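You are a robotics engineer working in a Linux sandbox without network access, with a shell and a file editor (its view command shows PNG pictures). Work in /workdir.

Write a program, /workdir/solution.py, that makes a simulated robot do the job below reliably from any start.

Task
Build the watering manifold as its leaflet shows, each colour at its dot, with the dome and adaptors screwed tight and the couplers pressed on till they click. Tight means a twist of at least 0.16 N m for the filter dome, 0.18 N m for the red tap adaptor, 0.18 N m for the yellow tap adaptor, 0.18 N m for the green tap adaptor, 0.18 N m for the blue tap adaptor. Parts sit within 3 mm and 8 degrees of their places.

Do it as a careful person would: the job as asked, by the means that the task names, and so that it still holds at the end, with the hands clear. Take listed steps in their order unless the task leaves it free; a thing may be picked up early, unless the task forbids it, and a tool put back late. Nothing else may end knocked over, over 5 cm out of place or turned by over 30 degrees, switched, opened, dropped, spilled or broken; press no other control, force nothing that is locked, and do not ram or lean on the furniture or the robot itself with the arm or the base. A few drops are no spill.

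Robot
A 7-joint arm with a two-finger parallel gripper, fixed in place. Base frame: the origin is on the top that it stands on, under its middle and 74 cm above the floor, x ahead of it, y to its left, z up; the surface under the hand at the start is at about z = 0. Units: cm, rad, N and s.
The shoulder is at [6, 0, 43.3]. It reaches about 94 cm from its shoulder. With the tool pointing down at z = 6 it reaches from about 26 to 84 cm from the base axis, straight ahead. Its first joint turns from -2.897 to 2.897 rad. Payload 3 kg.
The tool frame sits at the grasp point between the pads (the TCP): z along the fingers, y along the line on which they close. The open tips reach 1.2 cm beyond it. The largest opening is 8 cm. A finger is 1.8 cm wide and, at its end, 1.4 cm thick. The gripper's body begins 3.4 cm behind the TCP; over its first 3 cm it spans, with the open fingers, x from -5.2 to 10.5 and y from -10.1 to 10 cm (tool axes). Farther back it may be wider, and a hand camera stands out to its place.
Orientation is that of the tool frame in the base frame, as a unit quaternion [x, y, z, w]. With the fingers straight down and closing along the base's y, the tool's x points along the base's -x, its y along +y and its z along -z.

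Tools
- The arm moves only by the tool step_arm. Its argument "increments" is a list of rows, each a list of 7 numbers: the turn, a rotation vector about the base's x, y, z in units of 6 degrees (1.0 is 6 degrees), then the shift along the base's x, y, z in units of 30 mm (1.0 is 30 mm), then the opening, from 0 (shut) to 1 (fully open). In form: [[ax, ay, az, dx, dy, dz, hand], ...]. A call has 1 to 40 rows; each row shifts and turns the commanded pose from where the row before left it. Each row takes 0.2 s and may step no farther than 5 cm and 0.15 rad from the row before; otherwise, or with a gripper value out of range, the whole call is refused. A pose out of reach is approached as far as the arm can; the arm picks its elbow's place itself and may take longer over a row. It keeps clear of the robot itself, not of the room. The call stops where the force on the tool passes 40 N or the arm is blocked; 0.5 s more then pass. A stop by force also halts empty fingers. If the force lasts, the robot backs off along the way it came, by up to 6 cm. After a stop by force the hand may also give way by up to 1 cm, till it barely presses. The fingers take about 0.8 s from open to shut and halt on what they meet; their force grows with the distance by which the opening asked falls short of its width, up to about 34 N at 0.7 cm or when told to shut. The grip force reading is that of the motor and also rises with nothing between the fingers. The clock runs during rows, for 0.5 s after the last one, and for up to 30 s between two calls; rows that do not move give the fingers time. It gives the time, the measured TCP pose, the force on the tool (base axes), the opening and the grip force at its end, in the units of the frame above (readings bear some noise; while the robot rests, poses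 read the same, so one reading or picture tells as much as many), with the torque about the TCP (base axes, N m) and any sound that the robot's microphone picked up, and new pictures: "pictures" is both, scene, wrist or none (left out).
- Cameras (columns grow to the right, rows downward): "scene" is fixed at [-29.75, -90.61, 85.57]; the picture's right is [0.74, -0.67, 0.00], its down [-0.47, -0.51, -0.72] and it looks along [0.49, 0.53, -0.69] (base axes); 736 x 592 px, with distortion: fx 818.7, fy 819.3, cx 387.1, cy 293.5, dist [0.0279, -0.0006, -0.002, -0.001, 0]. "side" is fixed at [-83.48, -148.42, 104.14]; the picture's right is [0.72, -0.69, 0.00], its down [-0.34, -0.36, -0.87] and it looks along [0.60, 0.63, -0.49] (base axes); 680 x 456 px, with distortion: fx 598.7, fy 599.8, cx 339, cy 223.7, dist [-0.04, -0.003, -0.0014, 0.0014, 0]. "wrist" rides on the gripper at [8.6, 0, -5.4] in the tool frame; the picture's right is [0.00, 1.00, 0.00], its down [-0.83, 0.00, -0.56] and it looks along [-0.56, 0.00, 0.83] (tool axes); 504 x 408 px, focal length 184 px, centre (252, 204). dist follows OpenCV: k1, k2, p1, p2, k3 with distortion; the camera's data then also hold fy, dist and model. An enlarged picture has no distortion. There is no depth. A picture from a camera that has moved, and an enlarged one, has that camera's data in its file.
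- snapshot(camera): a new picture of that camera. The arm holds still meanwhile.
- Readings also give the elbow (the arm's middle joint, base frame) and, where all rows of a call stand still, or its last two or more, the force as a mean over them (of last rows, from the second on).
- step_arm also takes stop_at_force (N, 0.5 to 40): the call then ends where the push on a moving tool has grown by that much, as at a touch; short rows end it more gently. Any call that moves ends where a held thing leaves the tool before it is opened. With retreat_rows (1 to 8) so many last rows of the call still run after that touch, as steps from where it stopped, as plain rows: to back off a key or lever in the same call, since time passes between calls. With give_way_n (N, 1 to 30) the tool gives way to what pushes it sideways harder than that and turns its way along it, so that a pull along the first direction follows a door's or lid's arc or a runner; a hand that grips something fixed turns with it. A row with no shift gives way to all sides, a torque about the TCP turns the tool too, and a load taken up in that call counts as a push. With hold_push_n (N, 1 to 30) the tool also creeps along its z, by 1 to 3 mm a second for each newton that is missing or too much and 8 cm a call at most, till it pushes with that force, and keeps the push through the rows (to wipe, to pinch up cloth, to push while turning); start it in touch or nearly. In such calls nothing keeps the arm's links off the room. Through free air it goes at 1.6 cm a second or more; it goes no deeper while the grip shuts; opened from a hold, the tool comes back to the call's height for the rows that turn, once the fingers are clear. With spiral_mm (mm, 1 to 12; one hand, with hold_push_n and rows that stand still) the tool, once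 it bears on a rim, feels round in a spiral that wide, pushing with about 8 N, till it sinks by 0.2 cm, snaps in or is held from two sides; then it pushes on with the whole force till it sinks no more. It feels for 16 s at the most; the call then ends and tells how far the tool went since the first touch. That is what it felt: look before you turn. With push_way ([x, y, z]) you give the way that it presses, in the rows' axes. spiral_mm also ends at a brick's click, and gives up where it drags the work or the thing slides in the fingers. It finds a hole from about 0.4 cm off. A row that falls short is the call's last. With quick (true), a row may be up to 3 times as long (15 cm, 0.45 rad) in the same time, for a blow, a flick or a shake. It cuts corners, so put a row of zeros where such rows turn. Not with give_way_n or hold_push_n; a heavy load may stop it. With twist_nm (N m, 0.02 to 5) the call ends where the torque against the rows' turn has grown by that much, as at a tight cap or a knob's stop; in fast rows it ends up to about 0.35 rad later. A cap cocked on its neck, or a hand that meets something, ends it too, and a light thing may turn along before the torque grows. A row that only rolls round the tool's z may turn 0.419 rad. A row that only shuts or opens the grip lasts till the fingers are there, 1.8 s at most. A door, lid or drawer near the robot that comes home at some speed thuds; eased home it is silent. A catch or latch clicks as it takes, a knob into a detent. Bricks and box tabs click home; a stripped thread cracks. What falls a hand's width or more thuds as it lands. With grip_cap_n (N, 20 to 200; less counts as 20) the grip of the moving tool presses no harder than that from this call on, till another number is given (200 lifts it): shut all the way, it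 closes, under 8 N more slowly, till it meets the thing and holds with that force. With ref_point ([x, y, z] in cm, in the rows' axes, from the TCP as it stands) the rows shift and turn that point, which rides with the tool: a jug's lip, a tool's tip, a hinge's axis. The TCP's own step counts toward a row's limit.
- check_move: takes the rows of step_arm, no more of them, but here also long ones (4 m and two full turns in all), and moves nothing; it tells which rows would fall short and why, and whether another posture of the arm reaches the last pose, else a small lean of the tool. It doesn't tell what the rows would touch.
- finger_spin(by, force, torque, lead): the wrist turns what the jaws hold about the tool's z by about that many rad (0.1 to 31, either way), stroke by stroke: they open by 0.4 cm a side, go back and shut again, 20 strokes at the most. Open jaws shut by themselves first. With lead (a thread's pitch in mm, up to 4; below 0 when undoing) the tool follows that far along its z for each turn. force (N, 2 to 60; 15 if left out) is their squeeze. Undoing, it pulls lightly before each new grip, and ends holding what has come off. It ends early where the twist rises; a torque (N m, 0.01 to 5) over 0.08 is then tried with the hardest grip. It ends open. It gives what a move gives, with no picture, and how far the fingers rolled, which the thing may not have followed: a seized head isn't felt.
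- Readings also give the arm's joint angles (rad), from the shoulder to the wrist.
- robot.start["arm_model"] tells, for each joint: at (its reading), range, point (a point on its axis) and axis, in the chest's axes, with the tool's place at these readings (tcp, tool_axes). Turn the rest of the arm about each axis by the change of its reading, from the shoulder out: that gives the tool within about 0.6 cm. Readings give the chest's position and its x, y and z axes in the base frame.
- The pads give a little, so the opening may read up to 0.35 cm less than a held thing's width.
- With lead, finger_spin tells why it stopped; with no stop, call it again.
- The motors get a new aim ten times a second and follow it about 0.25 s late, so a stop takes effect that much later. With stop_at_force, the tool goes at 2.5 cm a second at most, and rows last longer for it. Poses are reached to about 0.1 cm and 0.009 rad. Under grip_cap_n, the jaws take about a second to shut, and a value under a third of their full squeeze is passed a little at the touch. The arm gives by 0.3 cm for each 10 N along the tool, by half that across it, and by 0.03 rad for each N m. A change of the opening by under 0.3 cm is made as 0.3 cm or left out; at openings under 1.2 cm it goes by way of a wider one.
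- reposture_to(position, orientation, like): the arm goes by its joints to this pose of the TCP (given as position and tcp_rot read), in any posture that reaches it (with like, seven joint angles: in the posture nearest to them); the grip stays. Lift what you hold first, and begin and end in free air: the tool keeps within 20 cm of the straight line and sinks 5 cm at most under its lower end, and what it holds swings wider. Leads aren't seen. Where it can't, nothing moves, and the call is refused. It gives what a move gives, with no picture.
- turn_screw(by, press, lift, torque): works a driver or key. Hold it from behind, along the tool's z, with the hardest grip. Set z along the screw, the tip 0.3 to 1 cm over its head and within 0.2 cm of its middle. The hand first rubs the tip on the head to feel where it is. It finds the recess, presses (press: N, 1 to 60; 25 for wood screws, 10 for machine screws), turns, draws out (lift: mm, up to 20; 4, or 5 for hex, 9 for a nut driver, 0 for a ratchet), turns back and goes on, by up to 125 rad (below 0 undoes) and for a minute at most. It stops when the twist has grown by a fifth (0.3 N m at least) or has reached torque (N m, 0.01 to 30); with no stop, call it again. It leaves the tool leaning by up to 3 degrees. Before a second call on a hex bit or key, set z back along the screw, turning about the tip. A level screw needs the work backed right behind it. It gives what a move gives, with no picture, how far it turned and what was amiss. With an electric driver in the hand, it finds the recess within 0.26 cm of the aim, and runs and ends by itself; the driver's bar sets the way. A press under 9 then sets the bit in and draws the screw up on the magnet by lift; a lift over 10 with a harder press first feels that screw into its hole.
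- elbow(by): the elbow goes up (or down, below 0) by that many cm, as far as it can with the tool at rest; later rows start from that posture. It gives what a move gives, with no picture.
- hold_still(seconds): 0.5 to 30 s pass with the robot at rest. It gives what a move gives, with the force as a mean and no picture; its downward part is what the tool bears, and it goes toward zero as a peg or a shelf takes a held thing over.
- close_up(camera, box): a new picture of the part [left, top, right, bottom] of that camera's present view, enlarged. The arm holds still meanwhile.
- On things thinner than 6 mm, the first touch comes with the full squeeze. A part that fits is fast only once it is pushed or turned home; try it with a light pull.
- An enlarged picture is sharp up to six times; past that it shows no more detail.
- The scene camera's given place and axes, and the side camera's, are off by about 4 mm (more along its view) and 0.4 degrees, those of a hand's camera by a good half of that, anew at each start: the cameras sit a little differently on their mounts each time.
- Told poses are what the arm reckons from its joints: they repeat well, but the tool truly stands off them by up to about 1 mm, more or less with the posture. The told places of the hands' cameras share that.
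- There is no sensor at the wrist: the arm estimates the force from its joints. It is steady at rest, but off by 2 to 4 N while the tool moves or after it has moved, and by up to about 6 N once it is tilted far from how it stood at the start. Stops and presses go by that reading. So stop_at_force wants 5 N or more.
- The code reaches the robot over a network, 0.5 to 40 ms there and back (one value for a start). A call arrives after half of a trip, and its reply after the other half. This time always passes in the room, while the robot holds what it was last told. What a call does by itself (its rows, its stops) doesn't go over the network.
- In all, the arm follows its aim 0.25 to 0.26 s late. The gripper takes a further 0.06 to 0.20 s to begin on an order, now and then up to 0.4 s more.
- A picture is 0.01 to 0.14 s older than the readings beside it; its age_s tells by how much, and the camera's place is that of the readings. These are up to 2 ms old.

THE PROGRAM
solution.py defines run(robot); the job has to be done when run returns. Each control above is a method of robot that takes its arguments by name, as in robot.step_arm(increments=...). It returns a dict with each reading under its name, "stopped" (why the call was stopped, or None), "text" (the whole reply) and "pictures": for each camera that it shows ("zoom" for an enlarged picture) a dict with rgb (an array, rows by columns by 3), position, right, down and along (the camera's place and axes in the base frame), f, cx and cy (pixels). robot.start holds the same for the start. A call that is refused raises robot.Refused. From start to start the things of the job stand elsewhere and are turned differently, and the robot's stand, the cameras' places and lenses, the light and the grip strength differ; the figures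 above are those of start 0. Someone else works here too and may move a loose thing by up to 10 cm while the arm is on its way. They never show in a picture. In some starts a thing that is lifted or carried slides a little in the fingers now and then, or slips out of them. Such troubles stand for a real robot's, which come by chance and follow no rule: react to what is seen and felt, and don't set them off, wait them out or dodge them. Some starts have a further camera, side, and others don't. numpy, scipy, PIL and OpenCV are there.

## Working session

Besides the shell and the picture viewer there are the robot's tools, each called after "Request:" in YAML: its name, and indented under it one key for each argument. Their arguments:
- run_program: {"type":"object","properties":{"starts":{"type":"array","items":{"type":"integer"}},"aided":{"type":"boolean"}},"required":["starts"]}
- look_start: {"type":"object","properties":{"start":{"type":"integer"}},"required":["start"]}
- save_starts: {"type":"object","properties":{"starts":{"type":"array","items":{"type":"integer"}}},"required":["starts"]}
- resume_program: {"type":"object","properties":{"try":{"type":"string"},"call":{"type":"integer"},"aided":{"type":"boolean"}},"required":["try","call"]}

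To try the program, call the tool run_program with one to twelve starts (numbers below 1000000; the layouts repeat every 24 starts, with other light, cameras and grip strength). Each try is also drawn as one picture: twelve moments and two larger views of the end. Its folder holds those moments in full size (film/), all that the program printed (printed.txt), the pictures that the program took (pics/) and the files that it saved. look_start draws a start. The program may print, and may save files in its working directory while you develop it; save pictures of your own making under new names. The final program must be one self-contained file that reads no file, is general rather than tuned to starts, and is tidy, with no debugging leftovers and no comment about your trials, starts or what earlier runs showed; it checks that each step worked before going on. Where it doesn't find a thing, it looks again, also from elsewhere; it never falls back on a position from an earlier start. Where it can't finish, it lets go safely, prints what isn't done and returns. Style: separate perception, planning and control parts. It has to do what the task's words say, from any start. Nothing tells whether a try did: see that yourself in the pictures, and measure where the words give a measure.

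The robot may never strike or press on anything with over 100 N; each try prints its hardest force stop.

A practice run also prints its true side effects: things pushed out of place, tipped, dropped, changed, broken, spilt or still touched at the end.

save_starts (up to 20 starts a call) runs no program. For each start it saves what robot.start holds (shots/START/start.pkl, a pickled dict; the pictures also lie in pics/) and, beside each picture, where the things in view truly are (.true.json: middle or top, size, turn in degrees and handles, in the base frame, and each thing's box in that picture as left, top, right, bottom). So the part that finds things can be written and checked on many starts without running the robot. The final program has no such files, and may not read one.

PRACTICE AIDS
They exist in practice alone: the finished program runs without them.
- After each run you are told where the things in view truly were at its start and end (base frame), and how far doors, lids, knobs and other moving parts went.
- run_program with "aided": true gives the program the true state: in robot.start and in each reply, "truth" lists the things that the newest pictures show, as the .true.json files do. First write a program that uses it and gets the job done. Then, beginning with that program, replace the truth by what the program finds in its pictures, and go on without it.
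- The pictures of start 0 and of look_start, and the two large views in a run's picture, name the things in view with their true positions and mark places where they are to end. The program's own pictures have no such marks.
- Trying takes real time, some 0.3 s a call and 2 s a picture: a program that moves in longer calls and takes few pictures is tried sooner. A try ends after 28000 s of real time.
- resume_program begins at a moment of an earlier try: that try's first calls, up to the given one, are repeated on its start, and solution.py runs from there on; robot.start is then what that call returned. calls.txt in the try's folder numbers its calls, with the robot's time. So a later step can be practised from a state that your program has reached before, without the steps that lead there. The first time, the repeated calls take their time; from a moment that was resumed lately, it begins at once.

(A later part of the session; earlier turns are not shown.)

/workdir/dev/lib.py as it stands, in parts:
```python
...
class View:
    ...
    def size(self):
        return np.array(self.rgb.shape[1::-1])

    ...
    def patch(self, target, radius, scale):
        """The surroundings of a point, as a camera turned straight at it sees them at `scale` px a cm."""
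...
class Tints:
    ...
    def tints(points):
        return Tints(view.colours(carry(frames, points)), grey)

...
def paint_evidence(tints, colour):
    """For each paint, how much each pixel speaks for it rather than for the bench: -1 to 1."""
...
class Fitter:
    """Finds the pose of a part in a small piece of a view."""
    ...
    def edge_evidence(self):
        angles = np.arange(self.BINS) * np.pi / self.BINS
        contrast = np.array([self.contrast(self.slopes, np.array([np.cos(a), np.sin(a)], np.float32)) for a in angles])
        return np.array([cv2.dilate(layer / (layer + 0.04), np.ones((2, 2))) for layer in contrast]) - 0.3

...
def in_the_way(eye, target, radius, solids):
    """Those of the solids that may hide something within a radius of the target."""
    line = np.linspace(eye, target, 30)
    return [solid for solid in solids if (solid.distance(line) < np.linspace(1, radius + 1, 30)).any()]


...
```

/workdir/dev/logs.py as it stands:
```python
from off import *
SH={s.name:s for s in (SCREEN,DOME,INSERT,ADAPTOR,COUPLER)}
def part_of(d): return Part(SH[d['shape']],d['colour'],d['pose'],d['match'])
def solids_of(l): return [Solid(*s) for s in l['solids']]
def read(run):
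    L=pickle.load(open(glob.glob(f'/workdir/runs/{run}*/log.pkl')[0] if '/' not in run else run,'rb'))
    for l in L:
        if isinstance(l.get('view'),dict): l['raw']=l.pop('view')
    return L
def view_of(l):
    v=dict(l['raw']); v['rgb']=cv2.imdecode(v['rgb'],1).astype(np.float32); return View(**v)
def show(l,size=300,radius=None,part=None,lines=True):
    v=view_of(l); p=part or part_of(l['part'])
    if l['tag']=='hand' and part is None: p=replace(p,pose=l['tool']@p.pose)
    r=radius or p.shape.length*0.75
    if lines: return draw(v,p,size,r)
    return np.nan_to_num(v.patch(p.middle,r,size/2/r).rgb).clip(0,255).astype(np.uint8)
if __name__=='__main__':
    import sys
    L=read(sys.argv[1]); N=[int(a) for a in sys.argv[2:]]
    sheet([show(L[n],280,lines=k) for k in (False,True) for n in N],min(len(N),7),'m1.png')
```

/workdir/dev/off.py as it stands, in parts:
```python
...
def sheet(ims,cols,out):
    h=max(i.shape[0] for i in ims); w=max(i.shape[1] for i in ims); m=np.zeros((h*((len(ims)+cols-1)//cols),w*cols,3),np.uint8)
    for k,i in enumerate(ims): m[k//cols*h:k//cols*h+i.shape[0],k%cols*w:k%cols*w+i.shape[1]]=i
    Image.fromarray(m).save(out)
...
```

Request:
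run_program:
  starts: [1,2,3,4,5,6]
  aided: true

```text
start 1: the program ran to its end; ended at 284 s after 164 calls; force stops 0; side effects: none; picture: runs/021_start1/film.png
truly, at the start (base frame, cm): watering manifold middle [36.0, 40.4, 3.8], turned 1.0 degrees; filter screen middle [22.8, 16.4, 3.0], turned 77.0 degrees; flow insert middle [54.3, 23.5, 1.3], turned -13.0 degrees; flow insert middle [74.4, 39.2, 1.3], turned -43.0 degrees; flow insert middle [63.8, 43.9, 1.3], turned 89.0 degrees; flow insert middle [37.6, 29.7, 1.3], turned 63.0 degrees; filter dome middle [9.9, 39.4, 2.4], turned 70.0 degrees; red tap adaptor middle [-0.9, 27.6, 1.6], turned -113.0 degrees; red hose coupler middle [62.6, 17.2, 1.5], turned 155.0 degrees; yellow tap adaptor middle [26.6, 27.3, 1.6], turned -153.0 degrees; yellow hose coupler middle [35.1, 18.6, 1.5], turned -114.0 degrees; green tap adaptor middle [8.0, 26.2, 1.6], turned -159.0 degrees; green hose coupler middle [72.8, 21.7, 1.5], turned 56.0 degrees; blue tap adaptor middle [28.9, 17.3, 1.6], turned -80.0 degrees; blue hose coupler middle [46.0, 27.6, 1.5], turned -47.0 degrees; leaflet middle [34.8, 57.9, 13.3], turned 0.0 degrees
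truly, at the end (base frame, cm): watering manifold middle [35.9, 40.4, 3.8], turned 0.0 degrees; filter screen middle [22.5, 40.4, 9.0], turned 152.0 degrees; flow insert middle [54.3, 23.5, 1.3], turned -13.0 degrees; flow insert middle [74.4, 39.2, 1.3], turned -43.0 degrees; flow insert middle [63.8, 43.9, 1.3], turned 89.0 degrees; flow insert middle [37.6, 29.7, 1.3], turned 63.0 degrees; filter dome middle [22.4, 40.4, 9.5], turned 132.0 degrees; red tap adaptor middle [-0.9, 27.6, 1.6], turned -113.0 degrees; red hose coupler middle [62.6, 17.2, 1.5], turned 155.0 degrees; yellow tap adaptor middle [26.6, 27.3, 1.6], turned -153.0 degrees; yellow hose coupler middle [35.1, 18.6, 1.5], turned -114.0 degrees; green tap adaptor middle [8.0, 26.2, 1.6], turned -159.0 degrees; green hose coupler middle [72.8, 21.7, 1.5], turned 56.0 degrees; blue tap adaptor middle [28.9, 17.3, 1.6], turned -80.0 degrees; blue hose coupler middle [46.0, 27.6, 1.5], turned -47.0 degrees; leaflet middle [34.8, 57.9, 13.3], turned 0.0 degrees
Traceback (most recent call last):
  File "solution.py", line 2186, in run
    try: plain_run(Spy(robot))
         ~~~~~~~~~^^^^^^^^^^^^
  File "solution.py", line 2095, in run
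    builder.build()
    ~~~~~~~~~~~~~^^
  File "solution.py", line 1902, in build
    self.fill(seat)
    ~~~~~~~~~^^^^^^
  File "solution.py", line 2193, in fill2
    if seat.shape is DOME: raise KeyError('enough')
                           ^^^^^^^^^^^^^^^^^^^^^^^^
KeyError: 'enough'

start 2: the program ran to its end; ended at 272 s after 152 calls; force stops 0; side effects: none; picture: runs/021_start2/film.png
truly, at the start (base frame, cm): watering manifold middle [40.2, -36.0, 3.8], turned -92.0 degrees; filter screen middle [29.5, -23.1, 3.0], turned -6.0 degrees; flow insert middle [12.5, -67.9, 1.3], turned 147.0 degrees; flow insert middle [54.2, -65.5, 1.3], turned 117.0 degrees; flow insert middle [29.4, -38.9, 1.3], turned 28.0 degrees; flow insert middle [46.3, -61.4, 1.3], turned 96.0 degrees; filter dome middle [48.7, 3.2, 2.4], turned -71.0 degrees; red tap adaptor middle [24.2, -5.3, 1.6], turned 90.0 degrees; red hose coupler middle [14.5, -52.7, 1.5], turned -163.0 degrees; yellow tap adaptor middle [15.5, -21.5, 1.6], turned 116.0 degrees; yellow hose coupler middle [20.4, -42.8, 1.5], turned -32.0 degrees; green tap adaptor middle [28.8, 4.8, 1.6], turned -149.0 degrees; green hose coupler middle [24.0, -62.5, 1.5], turned 108.0 degrees; blue tap adaptor middle [42.0, -10.6, 1.6], turned 146.0 degrees; blue hose coupler middle [27.8, -47.8, 1.5], turned -86.0 degrees
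truly, at the end (base frame, cm): watering manifold middle [40.2, -35.9, 3.8], turned -92.0 degrees; filter screen middle [40.8, -22.4, 9.0], turned -20.0 degrees; flow insert middle [12.5, -67.9, 1.3], turned 147.0 degrees; flow insert middle [54.2, -65.5, 1.3], turned 117.0 degrees; flow insert middle [29.4, -38.9, 1.3], turned 28.0 degrees; flow insert middle [46.3, -61.4, 1.3], turned 96.0 degrees; filter dome middle [40.7, -22.4, 9.5], turned -101.0 degrees; red tap adaptor middle [24.2, -5.3, 1.6], turned 90.0 degrees; red hose coupler middle [14.5, -52.7, 1.5], turned -163.0 degrees; yellow tap adaptor middle [15.5, -21.5, 1.6], turned 116.0 degrees; yellow hose coupler middle [20.4, -42.8, 1.5], turned -32.0 degrees; green tap adaptor middle [28.8, 4.8, 1.6], turned -149.0 degrees; green hose coupler middle [24.0, -62.5, 1.5], turned 108.0 degrees; blue tap adaptor middle [42.0, -10.6, 1.6], turned 146.0 degrees; blue hose coupler middle [27.8, -47.8, 1.5], turned -86.0 degrees; leaflet middle [57.9, -34.8, 13.3], turned -90.0 degrees
Traceback (most recent call last):
  File "solution.py", line 2186, in run
    try: plain_run(Spy(robot))
         ~~~~~~~~~^^^^^^^^^^^^
  File "solution.py", line 2095, in run
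    builder.build()
    ~~~~~~~~~~~~~^^
  File "solution.py", line 1902, in build
    self.fill(seat)
    ~~~~~~~~~^^^^^^
  File "solution.py", line 2193, in fill2
    if seat.shape is DOME: raise KeyError('enough')
                           ^^^^^^^^^^^^^^^^^^^^^^^^
KeyError: 'enough'

start 3: the program ran to its end; ended at 345 s after 206 calls; force stops 0; side effects: none; picture: runs/021_start3/film.png
truly, at the start (base frame, cm): watering manifold middle [40.1, 3.0, 3.8], turned -90.0 degrees; filter screen middle [13.3, 40.8, 3.0], turned -97.0 degrees; flow insert middle [30.4, 6.7, 1.3], turned -43.0 degrees; flow insert middle [11.7, -31.2, 1.3], turned 79.0 degrees; flow insert middle [21.1, -28.4, 1.3], turned -29.0 degrees; flow insert middle [50.1, -19.1, 1.3], turned 143.0 degrees; filter dome middle [39.0, 46.1, 2.4], turned 119.0 degrees; red tap adaptor middle [21.7, 23.9, 2.5], turned -176.0 degrees; red hose coupler middle [22.6, -20.7, 1.5], turned -25.0 degrees; yellow tap adaptor middle [28.5, 15.4, 1.6], turned 75.0 degrees; yellow hose coupler middle [24.5, -3.8, 1.5], turned -33.0 degrees; green tap adaptor middle [23.7, 40.5, 1.6], turned -136.0 degrees; green hose coupler middle [28.9, -31.6, 1.5], turned -92.0 degrees; blue hose coupler middle [23.5, -10.9, 1.5], turned 162.0 degrees; leaflet middle [56.9, 6.2, 13.3], turned -90.0 degrees; insert block middle [34.5, -21.3, 0.9], turned -90.0 degrees
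truly, at the end (base frame, cm): watering manifold middle [40.1, 3.0, 3.8], turned -90.0 degrees; filter screen middle [40.2, 16.5, 9.0], turned -109.0 degrees; flow insert middle [30.4, 6.7, 1.3], turned -43.0 degrees; flow insert middle [11.7, -31.2, 1.3], turned 79.0 degrees; flow insert middle [21.1, -28.4, 1.3], turned -29.0 degrees; flow insert middle [50.1, -19.1, 1.3], turned 143.0 degrees; filter dome middle [40.2, 16.5, 9.5], turned 38.0 degrees; red tap adaptor middle [21.7, 23.9, 2.5], turned -176.0 degrees; red hose coupler middle [22.6, -20.7, 1.5], turned -25.0 degrees; yellow tap adaptor middle [28.5, 15.4, 1.6], turned 75.0 degrees; yellow hose coupler middle [24.5, -3.8, 1.5], turned -33.0 degrees; green tap adaptor middle [23.7, 40.5, 1.6], turned -136.0 degrees; green hose coupler middle [28.9, -31.6, 1.5], turned -92.0 degrees; blue hose coupler middle [23.5, -10.9, 1.5], turned 162.0 degrees; leaflet middle [56.9, 6.2, 13.3], turned -90.0 degrees; insert block middle [34.5, -21.3, 0.9], turned -90.0 degrees
Traceback (most recent call last):
  File "solution.py", line 2186, in run
    try: plain_run(Spy(robot))
         ~~~~~~~~~^^^^^^^^^^^^
  File "solution.py", line 2095, in run
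    builder.build()
    ~~~~~~~~~~~~~^^
  File "solution.py", line 1902, in build
    self.fill(seat)
    ~~~~~~~~~^^^^^^
  File "solution.py", line 2193, in fill2
    if seat.shape is DOME: raise KeyError('enough')
                           ^^^^^^^^^^^^^^^^^^^^^^^^
KeyError: 'enough'

start 4: the program ran to its end; ended at 317 s after 187 calls; force stops 0; side effects: none; picture: runs/021_start4/film.png
truly, at the start (base frame, cm): watering manifold middle [46.5, -8.7, 3.8], turned -141.0 degrees; filter screen middle [58.9, 22.7, 3.0], turned 29.0 degrees; flow insert middle [29.5, -22.3, 1.3], turned 3.0 degrees; flow insert middle [33.5, 0.6, 1.3], turned 135.0 degrees; flow insert middle [9.0, -31.0, 1.3], turned 25.0 degrees; flow insert middle [4.9, -35.4, 1.3], turned 58.0 degrees; filter dome middle [63.0, 15.7, 2.4], turned 73.0 degrees; red tap adaptor middle [49.9, 14.1, 1.6], turned 50.0 degrees; red hose coupler middle [17.0, -6.3, 1.5], turned 167.0 degrees; yellow tap adaptor middle [30.9, 10.1, 1.6], turned 49.0 degrees; yellow hose coupler middle [23.5, -11.3, 1.5], turned -64.0 degrees; green tap adaptor middle [45.9, 20.8, 1.6], turned -84.0 degrees; green hose coupler middle [5.6, -19.4, 1.5], turned -167.0 degrees; blue tap adaptor middle [38.5, 10.5, 2.5], turned 122.0 degrees; blue hose coupler middle [14.9, -15.8, 1.5], turned 77.0 degrees
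truly, at the end (base frame, cm): watering manifold middle [46.5, -8.8, 3.8], turned -141.0 degrees; filter screen middle [57.0, -0.4, 9.0], turned -45.0 degrees; flow insert middle [29.5, -22.3, 1.3], turned 3.0 degrees; flow insert middle [33.5, 0.6, 1.3], turned 135.0 degrees; flow insert middle [9.0, -31.0, 1.3], turned 25.0 degrees; flow insert middle [4.9, -35.4, 1.3], turned 58.0 degrees; filter dome middle [57.1, -0.3, 9.5], turned 175.0 degrees; red tap adaptor middle [49.9, 14.1, 1.6], turned 50.0 degrees; red hose coupler middle [17.0, -6.3, 1.5], turned 167.0 degrees; yellow tap adaptor middle [30.9, 10.1, 1.6], turned 49.0 degrees; yellow hose coupler middle [23.5, -11.3, 1.5], turned -64.0 degrees; green tap adaptor middle [45.9, 20.8, 1.6], turned -84.0 degrees; green hose coupler middle [5.6, -19.4, 1.5], turned -167.0 degrees; blue tap adaptor middle [38.5, 10.5, 2.5], turned 122.0 degrees; blue hose coupler middle [14.9, -15.8, 1.5], turned 77.0 degrees; leaflet middle [56.4, -25.5, 13.3], turned -135.0 degrees
Traceback (most recent call last):
  File "solution.py", line 2186, in run
    try: plain_run(Spy(robot))
         ~~~~~~~~~^^^^^^^^^^^^
  File "solution.py", line 2095, in run
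    builder.build()
    ~~~~~~~~~~~~~^^
  File "solution.py", line 1902, in build
    self.fill(seat)
    ~~~~~~~~~^^^^^^
  File "solution.py", line 2193, in fill2
    if seat.shape is DOME: raise KeyError('enough')
                           ^^^^^^^^^^^^^^^^^^^^^^^^
KeyError: 'enough'

start 5: the program ran to its end; ended at 3064 s after 1796 calls; force stops 0; side effects: none; picture: runs/021_start5/film.png
truly, at the start (base frame, cm): watering manifold middle [39.5, 37.3, 3.8], turned -90.0 degrees; filter screen middle [29.9, 68.5, 3.0], turned 33.0 degrees; flow insert middle [23.4, -5.6, 1.3], turned -149.0 degrees; flow insert middle [56.7, 9.1, 1.3], turned 123.0 degrees; flow insert middle [43.0, 5.7, 1.3], turned -118.0 degrees; flow insert middle [27.5, 36.6, 1.3], turned -63.0 degrees; filter dome middle [43.9, 69.4, 2.4], turned 4.0 degrees; red tap adaptor middle [17.7, 60.5, 1.6], turned -74.0 degrees; red hose coupler middle [18.5, 0.8, 1.5], turned 127.0 degrees; yellow tap adaptor middle [23.6, 42.9, 1.6], turned 16.0 degrees; yellow hose coupler middle [24.7, 28.6, 1.5], turned -30.0 degrees; green tap adaptor middle [10.6, 60.4, 2.5], turned 179.0 degrees; green hose coupler middle [40.2, -3.9, 1.5], turned -171.0 degrees; blue tap adaptor middle [34.5, 59.5, 1.6], turned 168.0 degrees; blue hose coupler middle [20.4, 20.8, 1.5], turned 72.0 degrees; insert block middle [34.5, 8.7, 0.9], turned -90.0 degrees
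truly, at the end (base frame, cm): watering manifold middle [39.5, 37.3, 3.8], turned -90.0 degrees; filter screen middle [39.6, 50.8, 9.0], turned 18.0 degrees; flow insert middle [23.4, -5.6, 1.3], turned -149.0 degrees; flow insert middle [56.7, 9.1, 1.3], turned 123.0 degrees; flow insert middle [43.0, 5.7, 1.3], turned -118.0 degrees; flow insert middle [27.5, 36.6, 1.3], turned -63.0 degrees; filter dome middle [10.2, 37.5, 3.2], turned 103.0 degrees; red tap adaptor middle [17.7, 60.5, 1.6], turned -74.0 degrees; red hose coupler middle [18.5, 0.8, 1.5], turned 127.0 degrees; yellow tap adaptor middle [23.6, 42.9, 1.6], turned 16.0 degrees; yellow hose coupler middle [24.7, 28.6, 1.5], turned -30.0 degrees; green tap adaptor middle [10.6, 60.4, 2.5], turned 179.0 degrees; green hose coupler middle [40.2, -3.9, 1.5], turned -171.0 degrees; blue tap adaptor middle [34.5, 59.5, 1.6], turned 168.0 degrees; blue hose coupler middle [20.4, 20.8, 1.5], turned 72.0 degrees; insert block middle [34.5, 8.7, 0.9], turned -90.0 degrees
Stopped, because filter dome: the part is nowhere to be seen. Not done: filter dome, outlet 1 flow insert, outlet 2 flow insert, outlet 3 flow insert, outlet 4 flow insert, red tap adaptor, yellow tap adaptor, green tap adaptor, blue tap adaptor, red hose coupler, yellow hose coupler, green hose coupler, blue hose coupler.

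start 6: the program ran to its end; ended at 354 s after 193 calls; force stops 0; side effects: none; picture: runs/021_start6/film.png
truly, at the start (base frame, cm): watering manifold middle [38.6, -18.1, 3.8], turned -134.0 degrees; filter screen middle [57.6, 18.4, 3.0], turned -143.0 degrees; flow insert middle [14.6, -23.0, 1.3], turned 89.0 degrees; flow insert middle [2.0, -46.9, 1.3], turned -98.0 degrees; flow insert middle [22.5, -12.1, 1.3], turned 147.0 degrees; flow insert middle [10.0, -43.0, 1.3], turned 45.0 degrees; filter dome middle [57.8, 2.8, 2.4], turned 99.0 degrees; red tap adaptor middle [35.6, 17.0, 1.6], turned 154.0 degrees; red hose coupler middle [7.9, -18.5, 1.5], turned -94.0 degrees; yellow tap adaptor middle [38.6, 4.7, 1.6], turned -46.0 degrees; yellow hose coupler middle [32.2, -3.5, 1.5], turned -19.0 degrees; green tap adaptor middle [41.2, 23.7, 1.6], turned 70.0 degrees; green hose coupler middle [3.5, -26.2, 3.0], turned 155.0 degrees; blue tap adaptor middle [48.1, 5.2, 1.6], turned 21.0 degrees; blue hose coupler middle [17.0, -16.1, 1.5], turned 56.0 degrees
truly, at the end (base frame, cm): watering manifold middle [38.6, -18.1, 3.8], turned -134.0 degrees; filter screen middle [48.1, -8.4, 9.0], turned 158.0 degrees; flow insert middle [14.6, -23.0, 1.3], turned 89.0 degrees; flow insert middle [2.0, -46.9, 1.3], turned -98.0 degrees; flow insert middle [22.5, -12.1, 1.3], turned 147.0 degrees; flow insert middle [10.0, -43.0, 1.3], turned 45.0 degrees; filter dome middle [48.0, -8.4, 9.5], turned 9.0 degrees; red tap adaptor middle [35.6, 17.0, 1.6], turned 154.0 degrees; red hose coupler middle [7.9, -18.5, 1.5], turned -94.0 degrees; yellow tap adaptor middle [38.6, 4.7, 1.6], turned -46.0 degrees; yellow hose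 coupler middle [32.2, -3.5, 1.5], turned -19.0 degrees; green tap adaptor middle [41.2, 23.7, 1.6], turned 70.0 degrees; green hose coupler middle [3.5, -26.2, 3.0], turned 155.0 degrees; blue tap adaptor middle [48.1, 5.2, 1.6], turned 21.0 degrees; blue hose coupler middle [17.0, -16.1, 1.5], turned 56.0 degrees; leaflet middle [51.7, -30.2, 13.3], turned -135.0 degrees
Traceback (most recent call last):
  File "solution.py", line 2186, in run
    try: plain_run(Spy(robot))
         ~~~~~~~~~^^^^^^^^^^^^
  File "solution.py", line 2095, in run
    builder.build()
    ~~~~~~~~~~~~~^^
  File "solution.py", line 1902, in build
    self.fill(seat)
    ~~~~~~~~~^^^^^^
  File "solution.py", line 2193, in fill2
    if seat.shape is DOME: raise KeyError('enough')
                           ^^^^^^^^^^^^^^^^^^^^^^^^
KeyError: 'enough'
```

```bash
pkill -f "sleep 30"; awk 'NR%4==1' /tmp/mon.txt | head -40 | tr '\n' ';'; cd /workdir/runs; tail -qn1 021_*/trace.txt; grep -h "screwed\|in hand\|on seat\|TROUBLE\|STOP\|SPIRAL\|survey" 021_start[12346]/trace.txt | cut -c1-230
```

```text
03:04:36 337 0 0.21;03:06:36 1212 18 3.71;03:08:36 1243 18 5.48;03:10:36 1173 18 1.64;03:12:36 629 6 0.79;03:14:36 489 3 0.52;03:16:37 437 3 0.49;03:18:37 507 3 0.28;03:20:37 429 3 0.39;03:22:37 497 3 0.65;03:24:37 486 3 0.70;03:26:37 517 3 0.45;03:28:37 492 3 0.51;03:30:37 579 3 0.42;03:32:37 511 3 0.48;03:34:37 534 3 0.41;03:36:37 447 3 0.42;03:38:37 491 3 0.29;03:40:38 532 3 0.36;03:42:38 546 3 0.25;03:44:38 539 3 0.60;03:46:38 543 3 0.59;03:48:38 515 3 0.38;03:50:38 574 3 0.32;03:52:38 508 3 0.42;03:54:38 576 3 0.48;03:56:38 348 0 0.30; 283.6 real 361 s
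 272.4 real 383 s
 344.6 real 428 s
 317.1 real 389 s
3064.4 real 3060 s
 353.5 real 456 s
  77.8 survey: 14 parts; block True
 103.2   #20 in hand thought [-0.02 -0.    2.21] seen [-0.12 -0.02 -0.09] pitch 0.3 m0.77 w2.48 true [-0.03  0.02  0.  ] tilt 1
 114.6   #21 on seat [-0.03 -0.01  0.13] m0.76 true [-0.03 -0.11  0.03] tilt 0
 190.7   #25 in hand thought [0.   0.   1.79] seen [-0.18 -0.03 -0.06] pitch 0.1 m0.74 w4.79 true [-0.09 -0.05  0.  ] tilt 0
 270.1   STOP stopped in row 6: the torque grew by the amount asked; the commanded pose is now the measured one [22.6  40.32 11.31]
 280.3   screwed True free [ 0.03  0.05  0.12  0.19 -0.02  0.23 -0.11 -0.04  0.02  0.05  0.02  0.07] then [0.44 0.49 0.86 0.61 0.52] force [ 6.3 -3.6  4.7]
 283.6   #26 on seat [-0.09 -0.04  0.1 ] m0.74 true [-0.13 -0.1   0.05] tilt 0
  84.9 survey: 14 parts; block True
 118.6   #26 in hand thought [0.04 0.   2.25] seen [ 0.08  0.01 -0.06] pitch -0.0 m0.74 w2.48 true [ 0.02 -0.   -0.04] tilt 0
 124.8   #27 on seat [-0.01  0.02 -0.04] m0.73 true [-0.03 -0.01 -0.06] tilt 0
 178.5   #30 in hand thought [0.07 0.   1.84] seen [-0.03 -0.01 -0.05] pitch 0.4 m0.58 w4.72 true [-0.08 -0.01 -0.02] tilt 0
 269.5   screwed True free [ 0.02  0.01  0.09 -0.06 -0.12  0.   -0.02 -0.04  0.05  0.01 -0.05  0.37] then [0.46 0.66 0.24 0.5  0.7 ] force [-3.  -4.6  2.8]
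 272.4   #31 on seat [-0.09  0.1  -0.04] m0.34 true [-0.15  0.13 -0.04] tilt 0
 126.8 survey: 14 parts; block True
 148.6   #23 in hand thought [0.03 0.   2.22] seen [-0.11 -0.04 -0.08] pitch 0.1 m0.73 w2.51 true [-0.03 -0.02 -0.01] tilt 0
 175.8   SPIRAL [40.6  15.94 10.96] None 283, 0.386, 0.047, 2.707, -0.443, 0.037, -1.576]; elbow: [24.69, 5.79, 69.51]; joints allow a turn about the tool's z of: [4.887, -2.618]; the tool went since the first touch: [0.13, -0.44,
 178.3   #24 on seat [-0.04 -0.04 -0.01] m0.34 true [-0.13  0.03 -0.11] tilt 0
 254.8   #28 in hand thought [-0.02  0.    1.84] seen [ 0.04 -0.03  0.2 ] pitch 0.9 m0.72 w4.75 true [ 0.08 -0.01 -0.04] tilt 0
 341.7   screwed True free [ 0.03  0.11 -0.02 -0.04 -0.04  0.02  0.   -0.03 -0.02  0.09  0.05  0.3 ] then [0.77 0.25 0.74 0.53 0.24] force [-2.7 -4.5  3.1]
 344.6   #29 on seat [-0.09  0.04 -0.23] m0.56 true [-0.09  0.02 -0.12] tilt 0
  82.8 survey: 14 parts; block True
 100.6   #20 in hand thought [-0.01 -0.    2.19] seen [-0.01 -0.07 -0.02] pitch -0.1 m0.68 w2.48 true [-0.07 -0.03 -0.02] tilt 0
 106.4   #21 on seat [-0.07  0.03  0.04] m0.61 true [-0.06 -0.06  0.01] tilt 0
 151.2   STOP stopped in row 6: the held thing left the tool; the commanded pose is now the measured one [56.21 22.26 11.51]
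 151.2 TROUBLE in pick : the hand was stopped: stopped in row 6: the held thing left the tool; the commanded pose is now the measured one | tool [56.21 22.26 11.51] w 4.01
 153.1 TROUBLE in travel : the part slipped out of the fingers | tool [56.21 22.21 11.54] w 0.0
 223.0   #30 in hand thought [0.   0.   1.82] seen [ 0.02 -0.02  0.36] pitch 3.1 m0.72 w4.76 true [0.05 0.02 0.04] tilt 0
 306.3   STOP stopped in row 6: the torque grew by the amount asked; the commanded pose is now the measured one [57.03 -0.29 11.26]
 314.7   screwed True free [-0.04 -0.08 -0.03 -0.16 -0.02  0.    0.04 -0.17 -0.22 -0.1  -0.01 -0.05] then [0.08 0.45 0.42 0.23 0.48] force [0.6 1.  4. ]
 317.1   #31 on seat [-0.02  0.05 -0.11] m0.58 true [ 0.13 -0.08  0.04] tilt 0
 107.2 survey: 13 parts; block True
 135.4   #24 in hand thought [-0.    0.    2.19] seen [-0.15 -0.04  0.  ] pitch -0.3 m0.74 w2.48 true [ 0.08 -0.09  0.01] tilt 0
 160.8   SPIRAL [48.07 -8.42 10.88] None  [-0.332, 0.438, 0.075, 2.571, -0.3, 0.126, -0.565]; elbow: [25.9, -6.21, 68.41]; joints allow a turn about the tool's z of: [3.665, -3.665]; the tool went since the first touch: [0.13, 0.1
 163.3   #25 on seat [-0.03  0.07  0.12] m0.58 true [-0.14  0.08  0.06] tilt 0
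 221.2   #28 in hand thought [0.04 0.   1.78] seen [-0.33  0.    0.45] pitch 2.8 m0.75 w4.79 true [ 0.03 -0.09  0.01] tilt 0
 234.4 TROUBLE in screw : the fingers do not find the part on its seat | tool [48.21 -8.54 11.96] w 5.71
 236.1 TROUBLE in travel : there is no free way for the arm | tool [48.21 -8.54 11.96] w 6.7
 236.1 TROUBLE in travel : there is no free way for the arm | tool [48.21 -8.54 11.96] w 6.7
 264.6   #30 on seat [-0.01  0.03  0.02] m0.69 true [-0.16  0.13  0.56] tilt 0
 350.6   screwed True free [ 0.02 -0.12 -0.09  0.03  0.   -0.12 -0.03 -0.03 -0.05  0.03  0.14  0.25] then [0.37 0.4  0.44 0.46 0.46] force [-2.7  0.1  2.1]
 353.5   #31 on seat [-0.05  0.04 -0.28] m0.66 true [-0.16  0.13 -0.04] tilt 0
```

```bash
cd /workdir/runs; grep -n -A45 "SEAT filter dome" 021_start5/trace.txt | head -70 | cut -c1-170; grep "dome" 021_start5/trace.txt | head -5 | cut -c1-170
```

```text
41: 132.1 SEAT filter dome
42- 132.1  look round [29.71 68.6   3.  ]
43- 137.4   #32 identify blue adaptor [34.36 59.44  1.6 ] t90 m0.81 d30 err [-0.14 -0.06  0.  ] tilt 90 dyaw -5
44- 137.4   #33 overview 6 spots
45- 137.4   #34 identify  dome [43.71 69.39  2.4 ] t90 m0.24 d28 err [-0.19 -0.01 -0.  ] tilt 90 dyaw -0
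46- 137.4  look round [29.71 68.6   3.  ]
47- 144.5   #35 identify blue adaptor [34.37 59.33  1.6 ] t90 m0.81 d34 err [-0.13 -0.17 -0.  ] tilt 90 dyaw -6
48- 144.5   #36 overview 5 spots
49- 144.5   #37 identify  dome [43.77 69.33  2.4 ] t90 m0.46 d32 err [-0.13 -0.07 -0.  ] tilt 90 dyaw 0
50- 144.5  move  dome [43.77 69.33  2.4 ] t90 m0.46 open 6.8 skew 0 z [-0.01  0.17 -0.98] cost 0.5 to [12.71 44.07  2.72] 3.1
51- 153.8   #38 identify  dome [43.75 69.39  2.4 ] t90 m0.53 d14 err [-0.15 -0.01  0.  ] tilt 90 dyaw -0
52- 162.6  picked w 4.68
53- 171.3   touch left 0.75 at [12.72 44.07  2.67] lateral [ 0.01 -0.  ]
54- 173.8  move  dome [12.92 44.83  2.4 ] t90 m0.53 open 6.8 skew 0 z [-0.18 -0.68 -0.71] cost 1.7 to [13.32 49.9   4.77] 2.1
55- 181.8   #39 identify  dome [13.1  44.84  2.4 ] t90 m0.29 d16 err [-0.1  -0.06 -0.  ] tilt 90 dyaw -90
56- 181.8  NOT AS PLANNED w 6.76
57- 181.8  look round [12.92 44.83  2.4 ]
58- 187.8   #40 identify yellow adaptor [23.45 42.86  1.6 ] t90 m0.76 d28 err [-0.15 -0.04  0.  ] tilt 90 dyaw -6
59- 187.8   #41 overview 7 spots
60- 187.8   #42 identify  dome [13.02 44.85  2.4 ] t90 m0.18 d30 err [-0.18 -0.05 -0.  ] tilt 90 dyaw -91
61- 187.8  look round [12.92 44.83  2.4 ]
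62- 195.0   #43 identify yellow adaptor [23.46 42.8   1.6 ] t90 m0.86 d32 err [-0.14 -0.1   0.  ] tilt 90 dyaw -5
63- 195.0   #44 overview 7 spots
64- 195.0   #45 identify  dome [13.04 44.78  2.4 ] t90 m0.47 d30 err [-0.16 -0.12 -0.  ] tilt 90 dyaw -90
65- 195.0  move  dome [13.04 44.78  2.4 ] t90 m0.47 open 6.8 skew 0 z [-0.19 -0.68 -0.71] cost 1.7 to [13.32 49.9   4.77] 2.1
66- 208.0   #46 identify  dome [13.07 44.85  2.4 ] t90 m0.30 d16 err [-0.13 -0.05 -0.  ] tilt 90 dyaw -91
67- 208.0  NOT AS PLANNED w 6.76
68- 208.0  look round [13.04 44.78  2.4 ]
69- 213.8   #47 identify yellow adaptor [23.46 42.82  1.6 ] t90 m0.77 d28 err [-0.14 -0.08  0.  ] tilt 90 dyaw -6
70- 213.8   #48 overview 7 spots
71- 213.8   #49 identify  dome [13.03 44.82  2.4 ] t90 m0.11 d30 err [-0.17 -0.08 -0.  ] tilt 90 dyaw -91
72- 213.8  look round [13.04 44.78  2.4 ]
73- 221.0   #50 identify yellow adaptor [23.52 42.8   1.6 ] t90 m0.79 d32 err [-0.08 -0.1   0.  ] tilt 90 dyaw -5
74- 221.0   #51 overview 7 spots
75- 221.0   #52 identify  dome [13.1  44.78  2.4 ] t90 m0.21 d30 err [-0.1  -0.12 -0.  ] tilt 90 dyaw -90
76- 221.0  look round [13.04 44.78  2.4 ]
77- 231.1   #53 identify yellow adaptor [23.49 42.87  1.6 ] t90 m0.83 d31 err [-0.11 -0.03  0.  ] tilt 90 dyaw -6
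78- 231.1   #54 overview 7 spots
79- 231.1   #55 identify  dome [13.07 44.87  2.4 ] t90 m0.42 d30 err [-0.13 -0.03 -0.  ] tilt 90 dyaw -90
80- 231.1  look round [16.1  49.74  0.  ]
81- 238.4   #56 identify red adaptor [17.61 60.44  1.6 ] t90 m0.84 d31 err [-0.09 -0.06  0.  ] tilt 90 dyaw -5
82- 238.4   #57 identify green adaptor [10.4  60.31  2.5 ] t0 m0.75 d33 err [-0.2  -0.09  0.  ] tilt 0 dyaw -0
83- 238.4   #58 identify yellow adaptor [23.43 42.8   1.6 ] t90 m0.84 d29 err [-0.17 -0.1   0.  ] tilt 90 dyaw -5
84- 238.4   #59 overview 7 spots
85- 238.4   #60 identify  dome [12.99 44.81  2.4 ] t90 m0.20 d31 err [-0.21 -0.09 -0.  ] tilt 90 dyaw -91
86- 238.4  look round [15.6  35.75  0.  ]
--
214: 561.9 SEAT filter dome
215- 561.9  look round [13.09 44.8   2.4 ]
216- 569.1   #154 identify yellow adaptor [23.45 42.84  1.6 ] t90 m0.74 d28 err [-0.15 -0.06  0.  ] tilt 90 dyaw -6
217- 569.1   #155 overview 7 spots
218- 569.1   #156 identify  dome [13.   44.83  2.4 ] t90 m0.18 d30 err [-0.2  -0.07 -0.  ] tilt 90 dyaw -91
219- 569.1  look round [13.09 44.8   2.4 ]
220- 577.9   #157 identify yellow adaptor [23.49 42.79  1.6 ] t90 m0.85 d32 err [-0.11 -0.11  0.  ] tilt 90 dyaw -6
221- 577.9   #158 overview 7 spots
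222- 577.9   #159 identify  dome [13.07 44.77  2.4 ] t90 m0.39 d30 err [-0.13 -0.13 -0.  ] tilt 90 dyaw -90
223- 577.9  look round [13.09 44.8   2.4 ]
224- 589.2   #160 identify yellow adaptor [23.5  42.83  1.6 ] t90 m0.72 d31 err [-0.1  -0.07  0.  ] tilt 90 dyaw -6
225- 589.2   #161 overview 7 spots
226- 589.2   #162 identify  dome [13.08 44.83  2.4 ] t90 m0.27 d30 err [-0.12 -0.07 -0.  ] tilt 90 dyaw -90
227- 589.2  look round [16.1  49.74  0.  ]
228- 597.9   #163 identify red adaptor [17.6  60.47  1.6 ] t90 m0.83 d31 err [-0.1  -0.03  0.  ] tilt 90 dyaw -5
229- 597.9   #164 identify green adaptor [10.38 60.34  2.5 ] t0 m0.76 d33 err [-0.22 -0.06  0.  ] tilt 0 dyaw -0
230- 597.9   #165 identify yellow adaptor [23.42 42.83  1.6 ] t90 m0.76 d29 err [-0.18 -0.07  0.  ] tilt 90 dyaw -6
231- 597.9   #166 overview 7 spots
232- 597.9   #167 identify  dome [12.98 44.83  2.4 ] t90 m0.21 d31 err [-0.22 -0.07 -0.  ] tilt 90 dyaw -91
233- 597.9  look round [15.6  35.75  0.  ]
234- 612.4   #168 identify  insert [27.47 36.51  1.25] t0 m0.52 d35 err [-0.03 -0.09 -0.05] tilt 0 dyaw 0
235- 612.4   #169 identify yellow coupler [24.66 28.51  1.5 ] t90 m0.66 d35 err [-0.04 -0.09 -0.  ] tilt 90 dyaw -1
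236- 612.4   #170 identify yellow adaptor [23.55 42.83  1.6 ] t90 m0.76 d33 err [-0.05 -0.07  0.  ] tilt 90 dyaw -5
  20.4   #7 identify  dome [43.74 69.45  2.4 ] t90 m0.37 d37 err [-0.16  0.05  0.  ] tilt 90 dyaw -0
  53.2   #13 identify  dome [43.76 69.34  2.4 ] t90 m0.35 d37 err [-0.14 -0.06 -0.  ] tilt 90 dyaw 0
  97.1   #26 identify  dome [ 12.73 -20.93   2.4 ] t90 m0.27 d46 err [-31.17 -90.33  -0.  ] tilt 90 dyaw 174
 132.1 SEAT filter dome
 137.4   #34 identify  dome [43.71 69.39  2.4 ] t90 m0.24 d28 err [-0.19 -0.01 -0.  ] tilt 90 dyaw -0
```

```bash
cd /workdir/runs; for s in 3 6; do grep -A14 "SEAT filter screen" 021_start$s/trace.txt | cut -c1-330 | grep -v overview; done; grep -B3 -A25 "left the tool" 021_start4/trace.txt | head -40 | cut -c1-170;  grep -h "mount\|n 1[0-9] misfit" 021_start*/trace.txt
```

```text
 126.8 SEAT filter screen
 126.8  move  screen [13.27 40.69  3.  ] t0 m0.65 open 4.5 skew 0 z [ 0.  0. -1.] cost 0.3
 133.3   #22 identify  screen [13.22 40.72  3.  ] t0 m0.70 d17 err [-0.08 -0.08  0.  ] tilt 0 dyaw 0
 141.6  picked w 2.51
 148.6   manifold [40.28  2.97  0.11] -90.22 n 4 misfit 0.018
 148.6   manifold moved 0.18
 148.6   #23 in hand thought [0.03 0.   2.22] seen [-0.11 -0.04 -0.08] pitch 0.1 m0.73 w2.51 true [-0.03 -0.02 -0.01] tilt 0
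 157.9   touch left 1.73 at [40.52 16.41 12.47] lateral [ 0.14 -0.01]
 175.8   SPIRAL [40.6  15.94 10.96] None 283, 0.386, 0.047, 2.707, -0.443, 0.037, -1.576]; elbow: [24.69, 5.79, 69.51]; joints allow a turn about the tool's z of: [4.887, -2.618]; the tool went since the first touch: [0.13, -0.44, -0.28]; chest position: [0.02, -0.01, 43.3]; chest axes: [[1.0, 0.0, 0.0001], [0.0, 1.0, 0.0], [-0.
 178.3   #24 on seat [-0.04 -0.04 -0.01] m0.34 true [-0.13  0.03 -0.11] tilt 0
 178.3 DONE filter screen
 178.3 SEAT filter dome
 178.3  move  dome [39.   45.98  2.4 ] t90 m0.51 open 6.8 skew 0 z [ 0. -0. -1.] cost 0.2 to [40.5  37.38  2.72] 1.5
 185.5   #25 identify  dome [38.99 46.02  2.4 ] t90 m0.59 d14 err [-0.01 -0.08  0.  ] tilt 90 dyaw 0
 193.9  picked w 4.7
 107.2 SEAT filter screen
 107.2  move  screen [57.7  18.34  3.  ] t0 m0.69 open 4.5 skew 0 z [ 0.  0. -1.] cost 0.2
 118.8   #23 identify  screen [57.58 18.51  3.  ] t0 m0.70 d17 err [-0.02  0.11  0.  ] tilt 0 dyaw 0
 127.8  picked w 2.48
 135.4   manifold [ 38.71 -18.23  -0.06] -134.34 n 4 misfit 0.014
 135.4   #24 in hand thought [-0.    0.    2.19] seen [-0.15 -0.04  0.  ] pitch -0.3 m0.74 w2.48 true [ 0.08 -0.09  0.01] tilt 0
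 142.6   touch left 1.87 at [47.98 -8.66 12.5 ] lateral [-0.03 -0.01]
 160.8   SPIRAL [48.07 -8.42 10.88] None  [-0.332, 0.438, 0.075, 2.571, -0.3, 0.126, -0.565]; elbow: [25.9, -6.21, 68.41]; joints allow a turn about the tool's z of: [3.665, -3.665]; the tool went since the first touch: [0.13, 0.18, -0.34]; chest position: [0.01, 0.0, 43.3]; chest axes: [[1.0, 0.0, 0.0001], [0.0, 1.0, 0.0], [-0.
 163.3   #25 on seat [-0.03  0.07  0.12] m0.58 true [-0.14  0.08  0.06] tilt 0
 163.3 DONE filter screen
 163.3 SEAT filter dome
 163.3  move  dome [57.93  2.77  2.4 ] t90 m0.68 open 6.8 skew 0 z [ 0.09 -0.58 -0.81] cost 1.8 to [60.64  2.03  5.59] 2.2
 170.3   #26 identify  dome [57.81  2.89  2.4 ] t90 m0.71 d16 err [ 0.01  0.09 -0.  ] tilt 90 dyaw 0
 178.9  picked w 4.75
 190.3   touch left 0.80 at [60.69  2.05  5.59] lateral [0.05 0.02]
 135.1   touch left 0.88 at [56.47 22.13  5.67] lateral [0.01 0.02]
 137.5  move  dome [56.25 22.19  3.2 ] t0 m0.57 open 6.8 skew 0 z [ 0.  0. -1.] cost 0.2
 142.2   #23 identify  dome [56.23 22.26  3.2 ] t0 m0.52 d16 err [-0.07  0.06 -0.  ] tilt 0 dyaw 0
 151.2   STOP stopped in row 6: the held thing left the tool; the commanded pose is now the measured one [56.21 22.26 11.51]
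 151.2 TROUBLE in pick : the hand was stopped: stopped in row 6: the held thing left the tool; the commanded pose is now the measured one | tool [56.21 22.26 11.51] w 4.0
 153.1 TROUBLE in travel : the part slipped out of the fingers | tool [56.21 22.21 11.54] w 0.0
 156.1  look round [56.21 22.21 11.54]
 157.9   #24 identify red adaptor [49.92 14.09  1.6 ] t90 m0.83 d34 err [ 0.02 -0.01  0.  ] tilt 90 dyaw -5
 157.9   #25 identify green adaptor [45.9  20.82  1.6 ] t90 m0.59 d35 err [0.   0.02 0.  ] tilt 90 dyaw -5
 157.9   #26 overview 4 spots
 157.9   #27 identify  dome [57.15 16.85  2.4 ] t90 m0.50 d30 err [-0.05  0.15 -0.  ] tilt 90 dyaw -89
 157.9 SEAT filter dome
 157.9  move  dome [57.15 16.85  2.4 ] t90 m0.50 open 6.8 skew 0 z [-0.25  0.55 -0.8 ] cost 3.0 to [56.25 21.73  5.59] 3.1
 173.2   #28 identify  dome [57.16 16.79  2.4 ] t90 m0.58 d16 err [-0.04  0.09 -0.  ] tilt 90 dyaw -89
 181.7  picked w 4.7
 194.4   touch left 0.77 at [56.25 21.72  5.56] lateral [ 0.   -0.01]
 196.8  move  dome [56.25 22.14  3.2 ] t0 m0.58 open 6.8 skew 0 z [ 0.  0. -1.] cost 0.3
 203.7   #29 identify  dome [56.18 22.2   3.2 ] t0 m0.50 d16 err [-0.12  0.1  -0.  ] tilt 0 dyaw -0
 212.4  picked w 4.76
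 223.0   manifold [46.49 -8.74 -0.04] -140.90 n 4 misfit 0.021
 223.0   manifold moved 0.18
 223.0   #30 in hand thought [0.   0.   1.82] seen [ 0.02 -0.02  0.36] pitch 3.1 m0.72 w4.76 true [0.05 0.02 0.04] tilt 0
 235.7   touch left 0.82 at [56.97 -0.15 11.96] lateral [ 0.08 -0.05]
 306.3   STOP stopped in row 6: the torque grew by the amount asked; the commanded pose is now the measured one [57.03 -0.29 11.26]
 314.7   screwed True free [-0.04 -0.08 -0.03 -0.16 -0.02  0.    0.04 -0.17 -0.22 -0.1  -0.01 -0.05] then [0.08 0.45 0.42 0.23 0.48] force [0.6 1.  4. ]
 317.1   #31 on seat [-0.02  0.05 -0.11] m0.58 true [ 0.13 -0.08  0.04] tilt 0
 317.1 DONE filter dome
 317.1 Traceback (most recent call last):
  File "solution.py", line 2186, in run
    try: plain_run(Spy(robot))
  15.0   manifold [36.01 40.63  0.  ] 0.47 n 16 misfit 0.013 [0.05 0.01 0.2 ]
 270.1   STOP stopped in row 6: the torque grew by the amount asked; the commanded pose is now the measured one [22.6  40.32 11.31]
  15.9   manifold [ 40.33 -36.03  -0.  ] -92.08 n 15 misfit 0.023 [-0.07 -0.15 -0.11]
  14.9   manifold [39.68 -0.47 -0.01] -107.73 n 14 misfit 2.922 [ -3.44 -10.18  -0.24]
  30.8   manifold [38.62  1.34  0.05] -97.17 n 14 misfit 4.613 [ -4.76 -17.21  -1.31]
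  49.1   manifold [40.17  2.88 -0.  ] -90.23 n 15 misfit 0.023 [-0.11 -0.04 -0.06]
  15.3   manifold [46.51 -8.73  0.  ] -140.49 n 15 misfit 0.048 [ 0.09 -0.1  -0.01]
 306.3   STOP stopped in row 6: the torque grew by the amount asked; the commanded pose is now the measured one [57.03 -0.29 11.26]
  16.2   manifold [39.53 37.26  0.  ] -90.00 n 16 misfit 0.021 [0.05 0.18 0.19]
  17.5   manifold [ 37.1  -20.45   0.01] -146.02 n 13 misfit 3.621 [-3.63  6.79  3.18]
  35.7   manifold [ 38.68 -18.2   -0.  ] -134.29 n 15 misfit 0.070 [-0.12  0.19 -0.14]
```

```bash
cd /workdir/dev; python3 - <<'E'
from logs import *
L=read('021_start5'); L2=read('021_start2'); L3=read('021_start3')
S=[L[n] for n in (7,34,38,39,42,45)]+[L2[31]]
rows=[show(l,220,radius=4.6,lines=False) for l in S]
for l in S:
    p=part_of(l['part']); f=Fitter(view_of(l),p.middle,4.6,220/9.2,l.get('grey'),in_the_way(view_of(l).eye,p.middle,5,solids_of(l)))
    e=paint_evidence(f.tints,p.colour)
    rows.append((np.stack([e[5],e[2],f.edge_evidence.max(axis=0)],-1)*127+127).clip(0,255).astype(np.uint8))
    c=f.patch.size[0]//2; print(f.grey,f.tints.light[c,c],f.tints.saturation[c,c],f.tints.hue[c,c])
S=[L3[23],L3[24],L3[28],L3[29]]+[l for l in L3 if l['tag']=='identify' and 'dome' in l['part']['shape']][:3]
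rows+=[show(l,220,radius=4.6,lines=False) for l in S]
sheet(rows,7,'m1.png')
E
```

```text
[185.23 188.29 185.02] 1.3571396 0.011222123 -64.10018
[192.22 195.41 191.83] 1.3093053 0.013796364 -69.7017
[172.15 175.19 172.53] 1.470541 0.011008522 -53.429478
[191.52 197.16 195.54] 1.3090986 0.017321922 -15.845244
[204.06 210.8  208.92] 1.2200658 0.01941519 -15.29377
[176.12 181.94 180.27] 1.3873407 0.017904576 -170.60173
[ 95.27 113.61 125.47] 1.6253958 0.007107753 -63.19942
```

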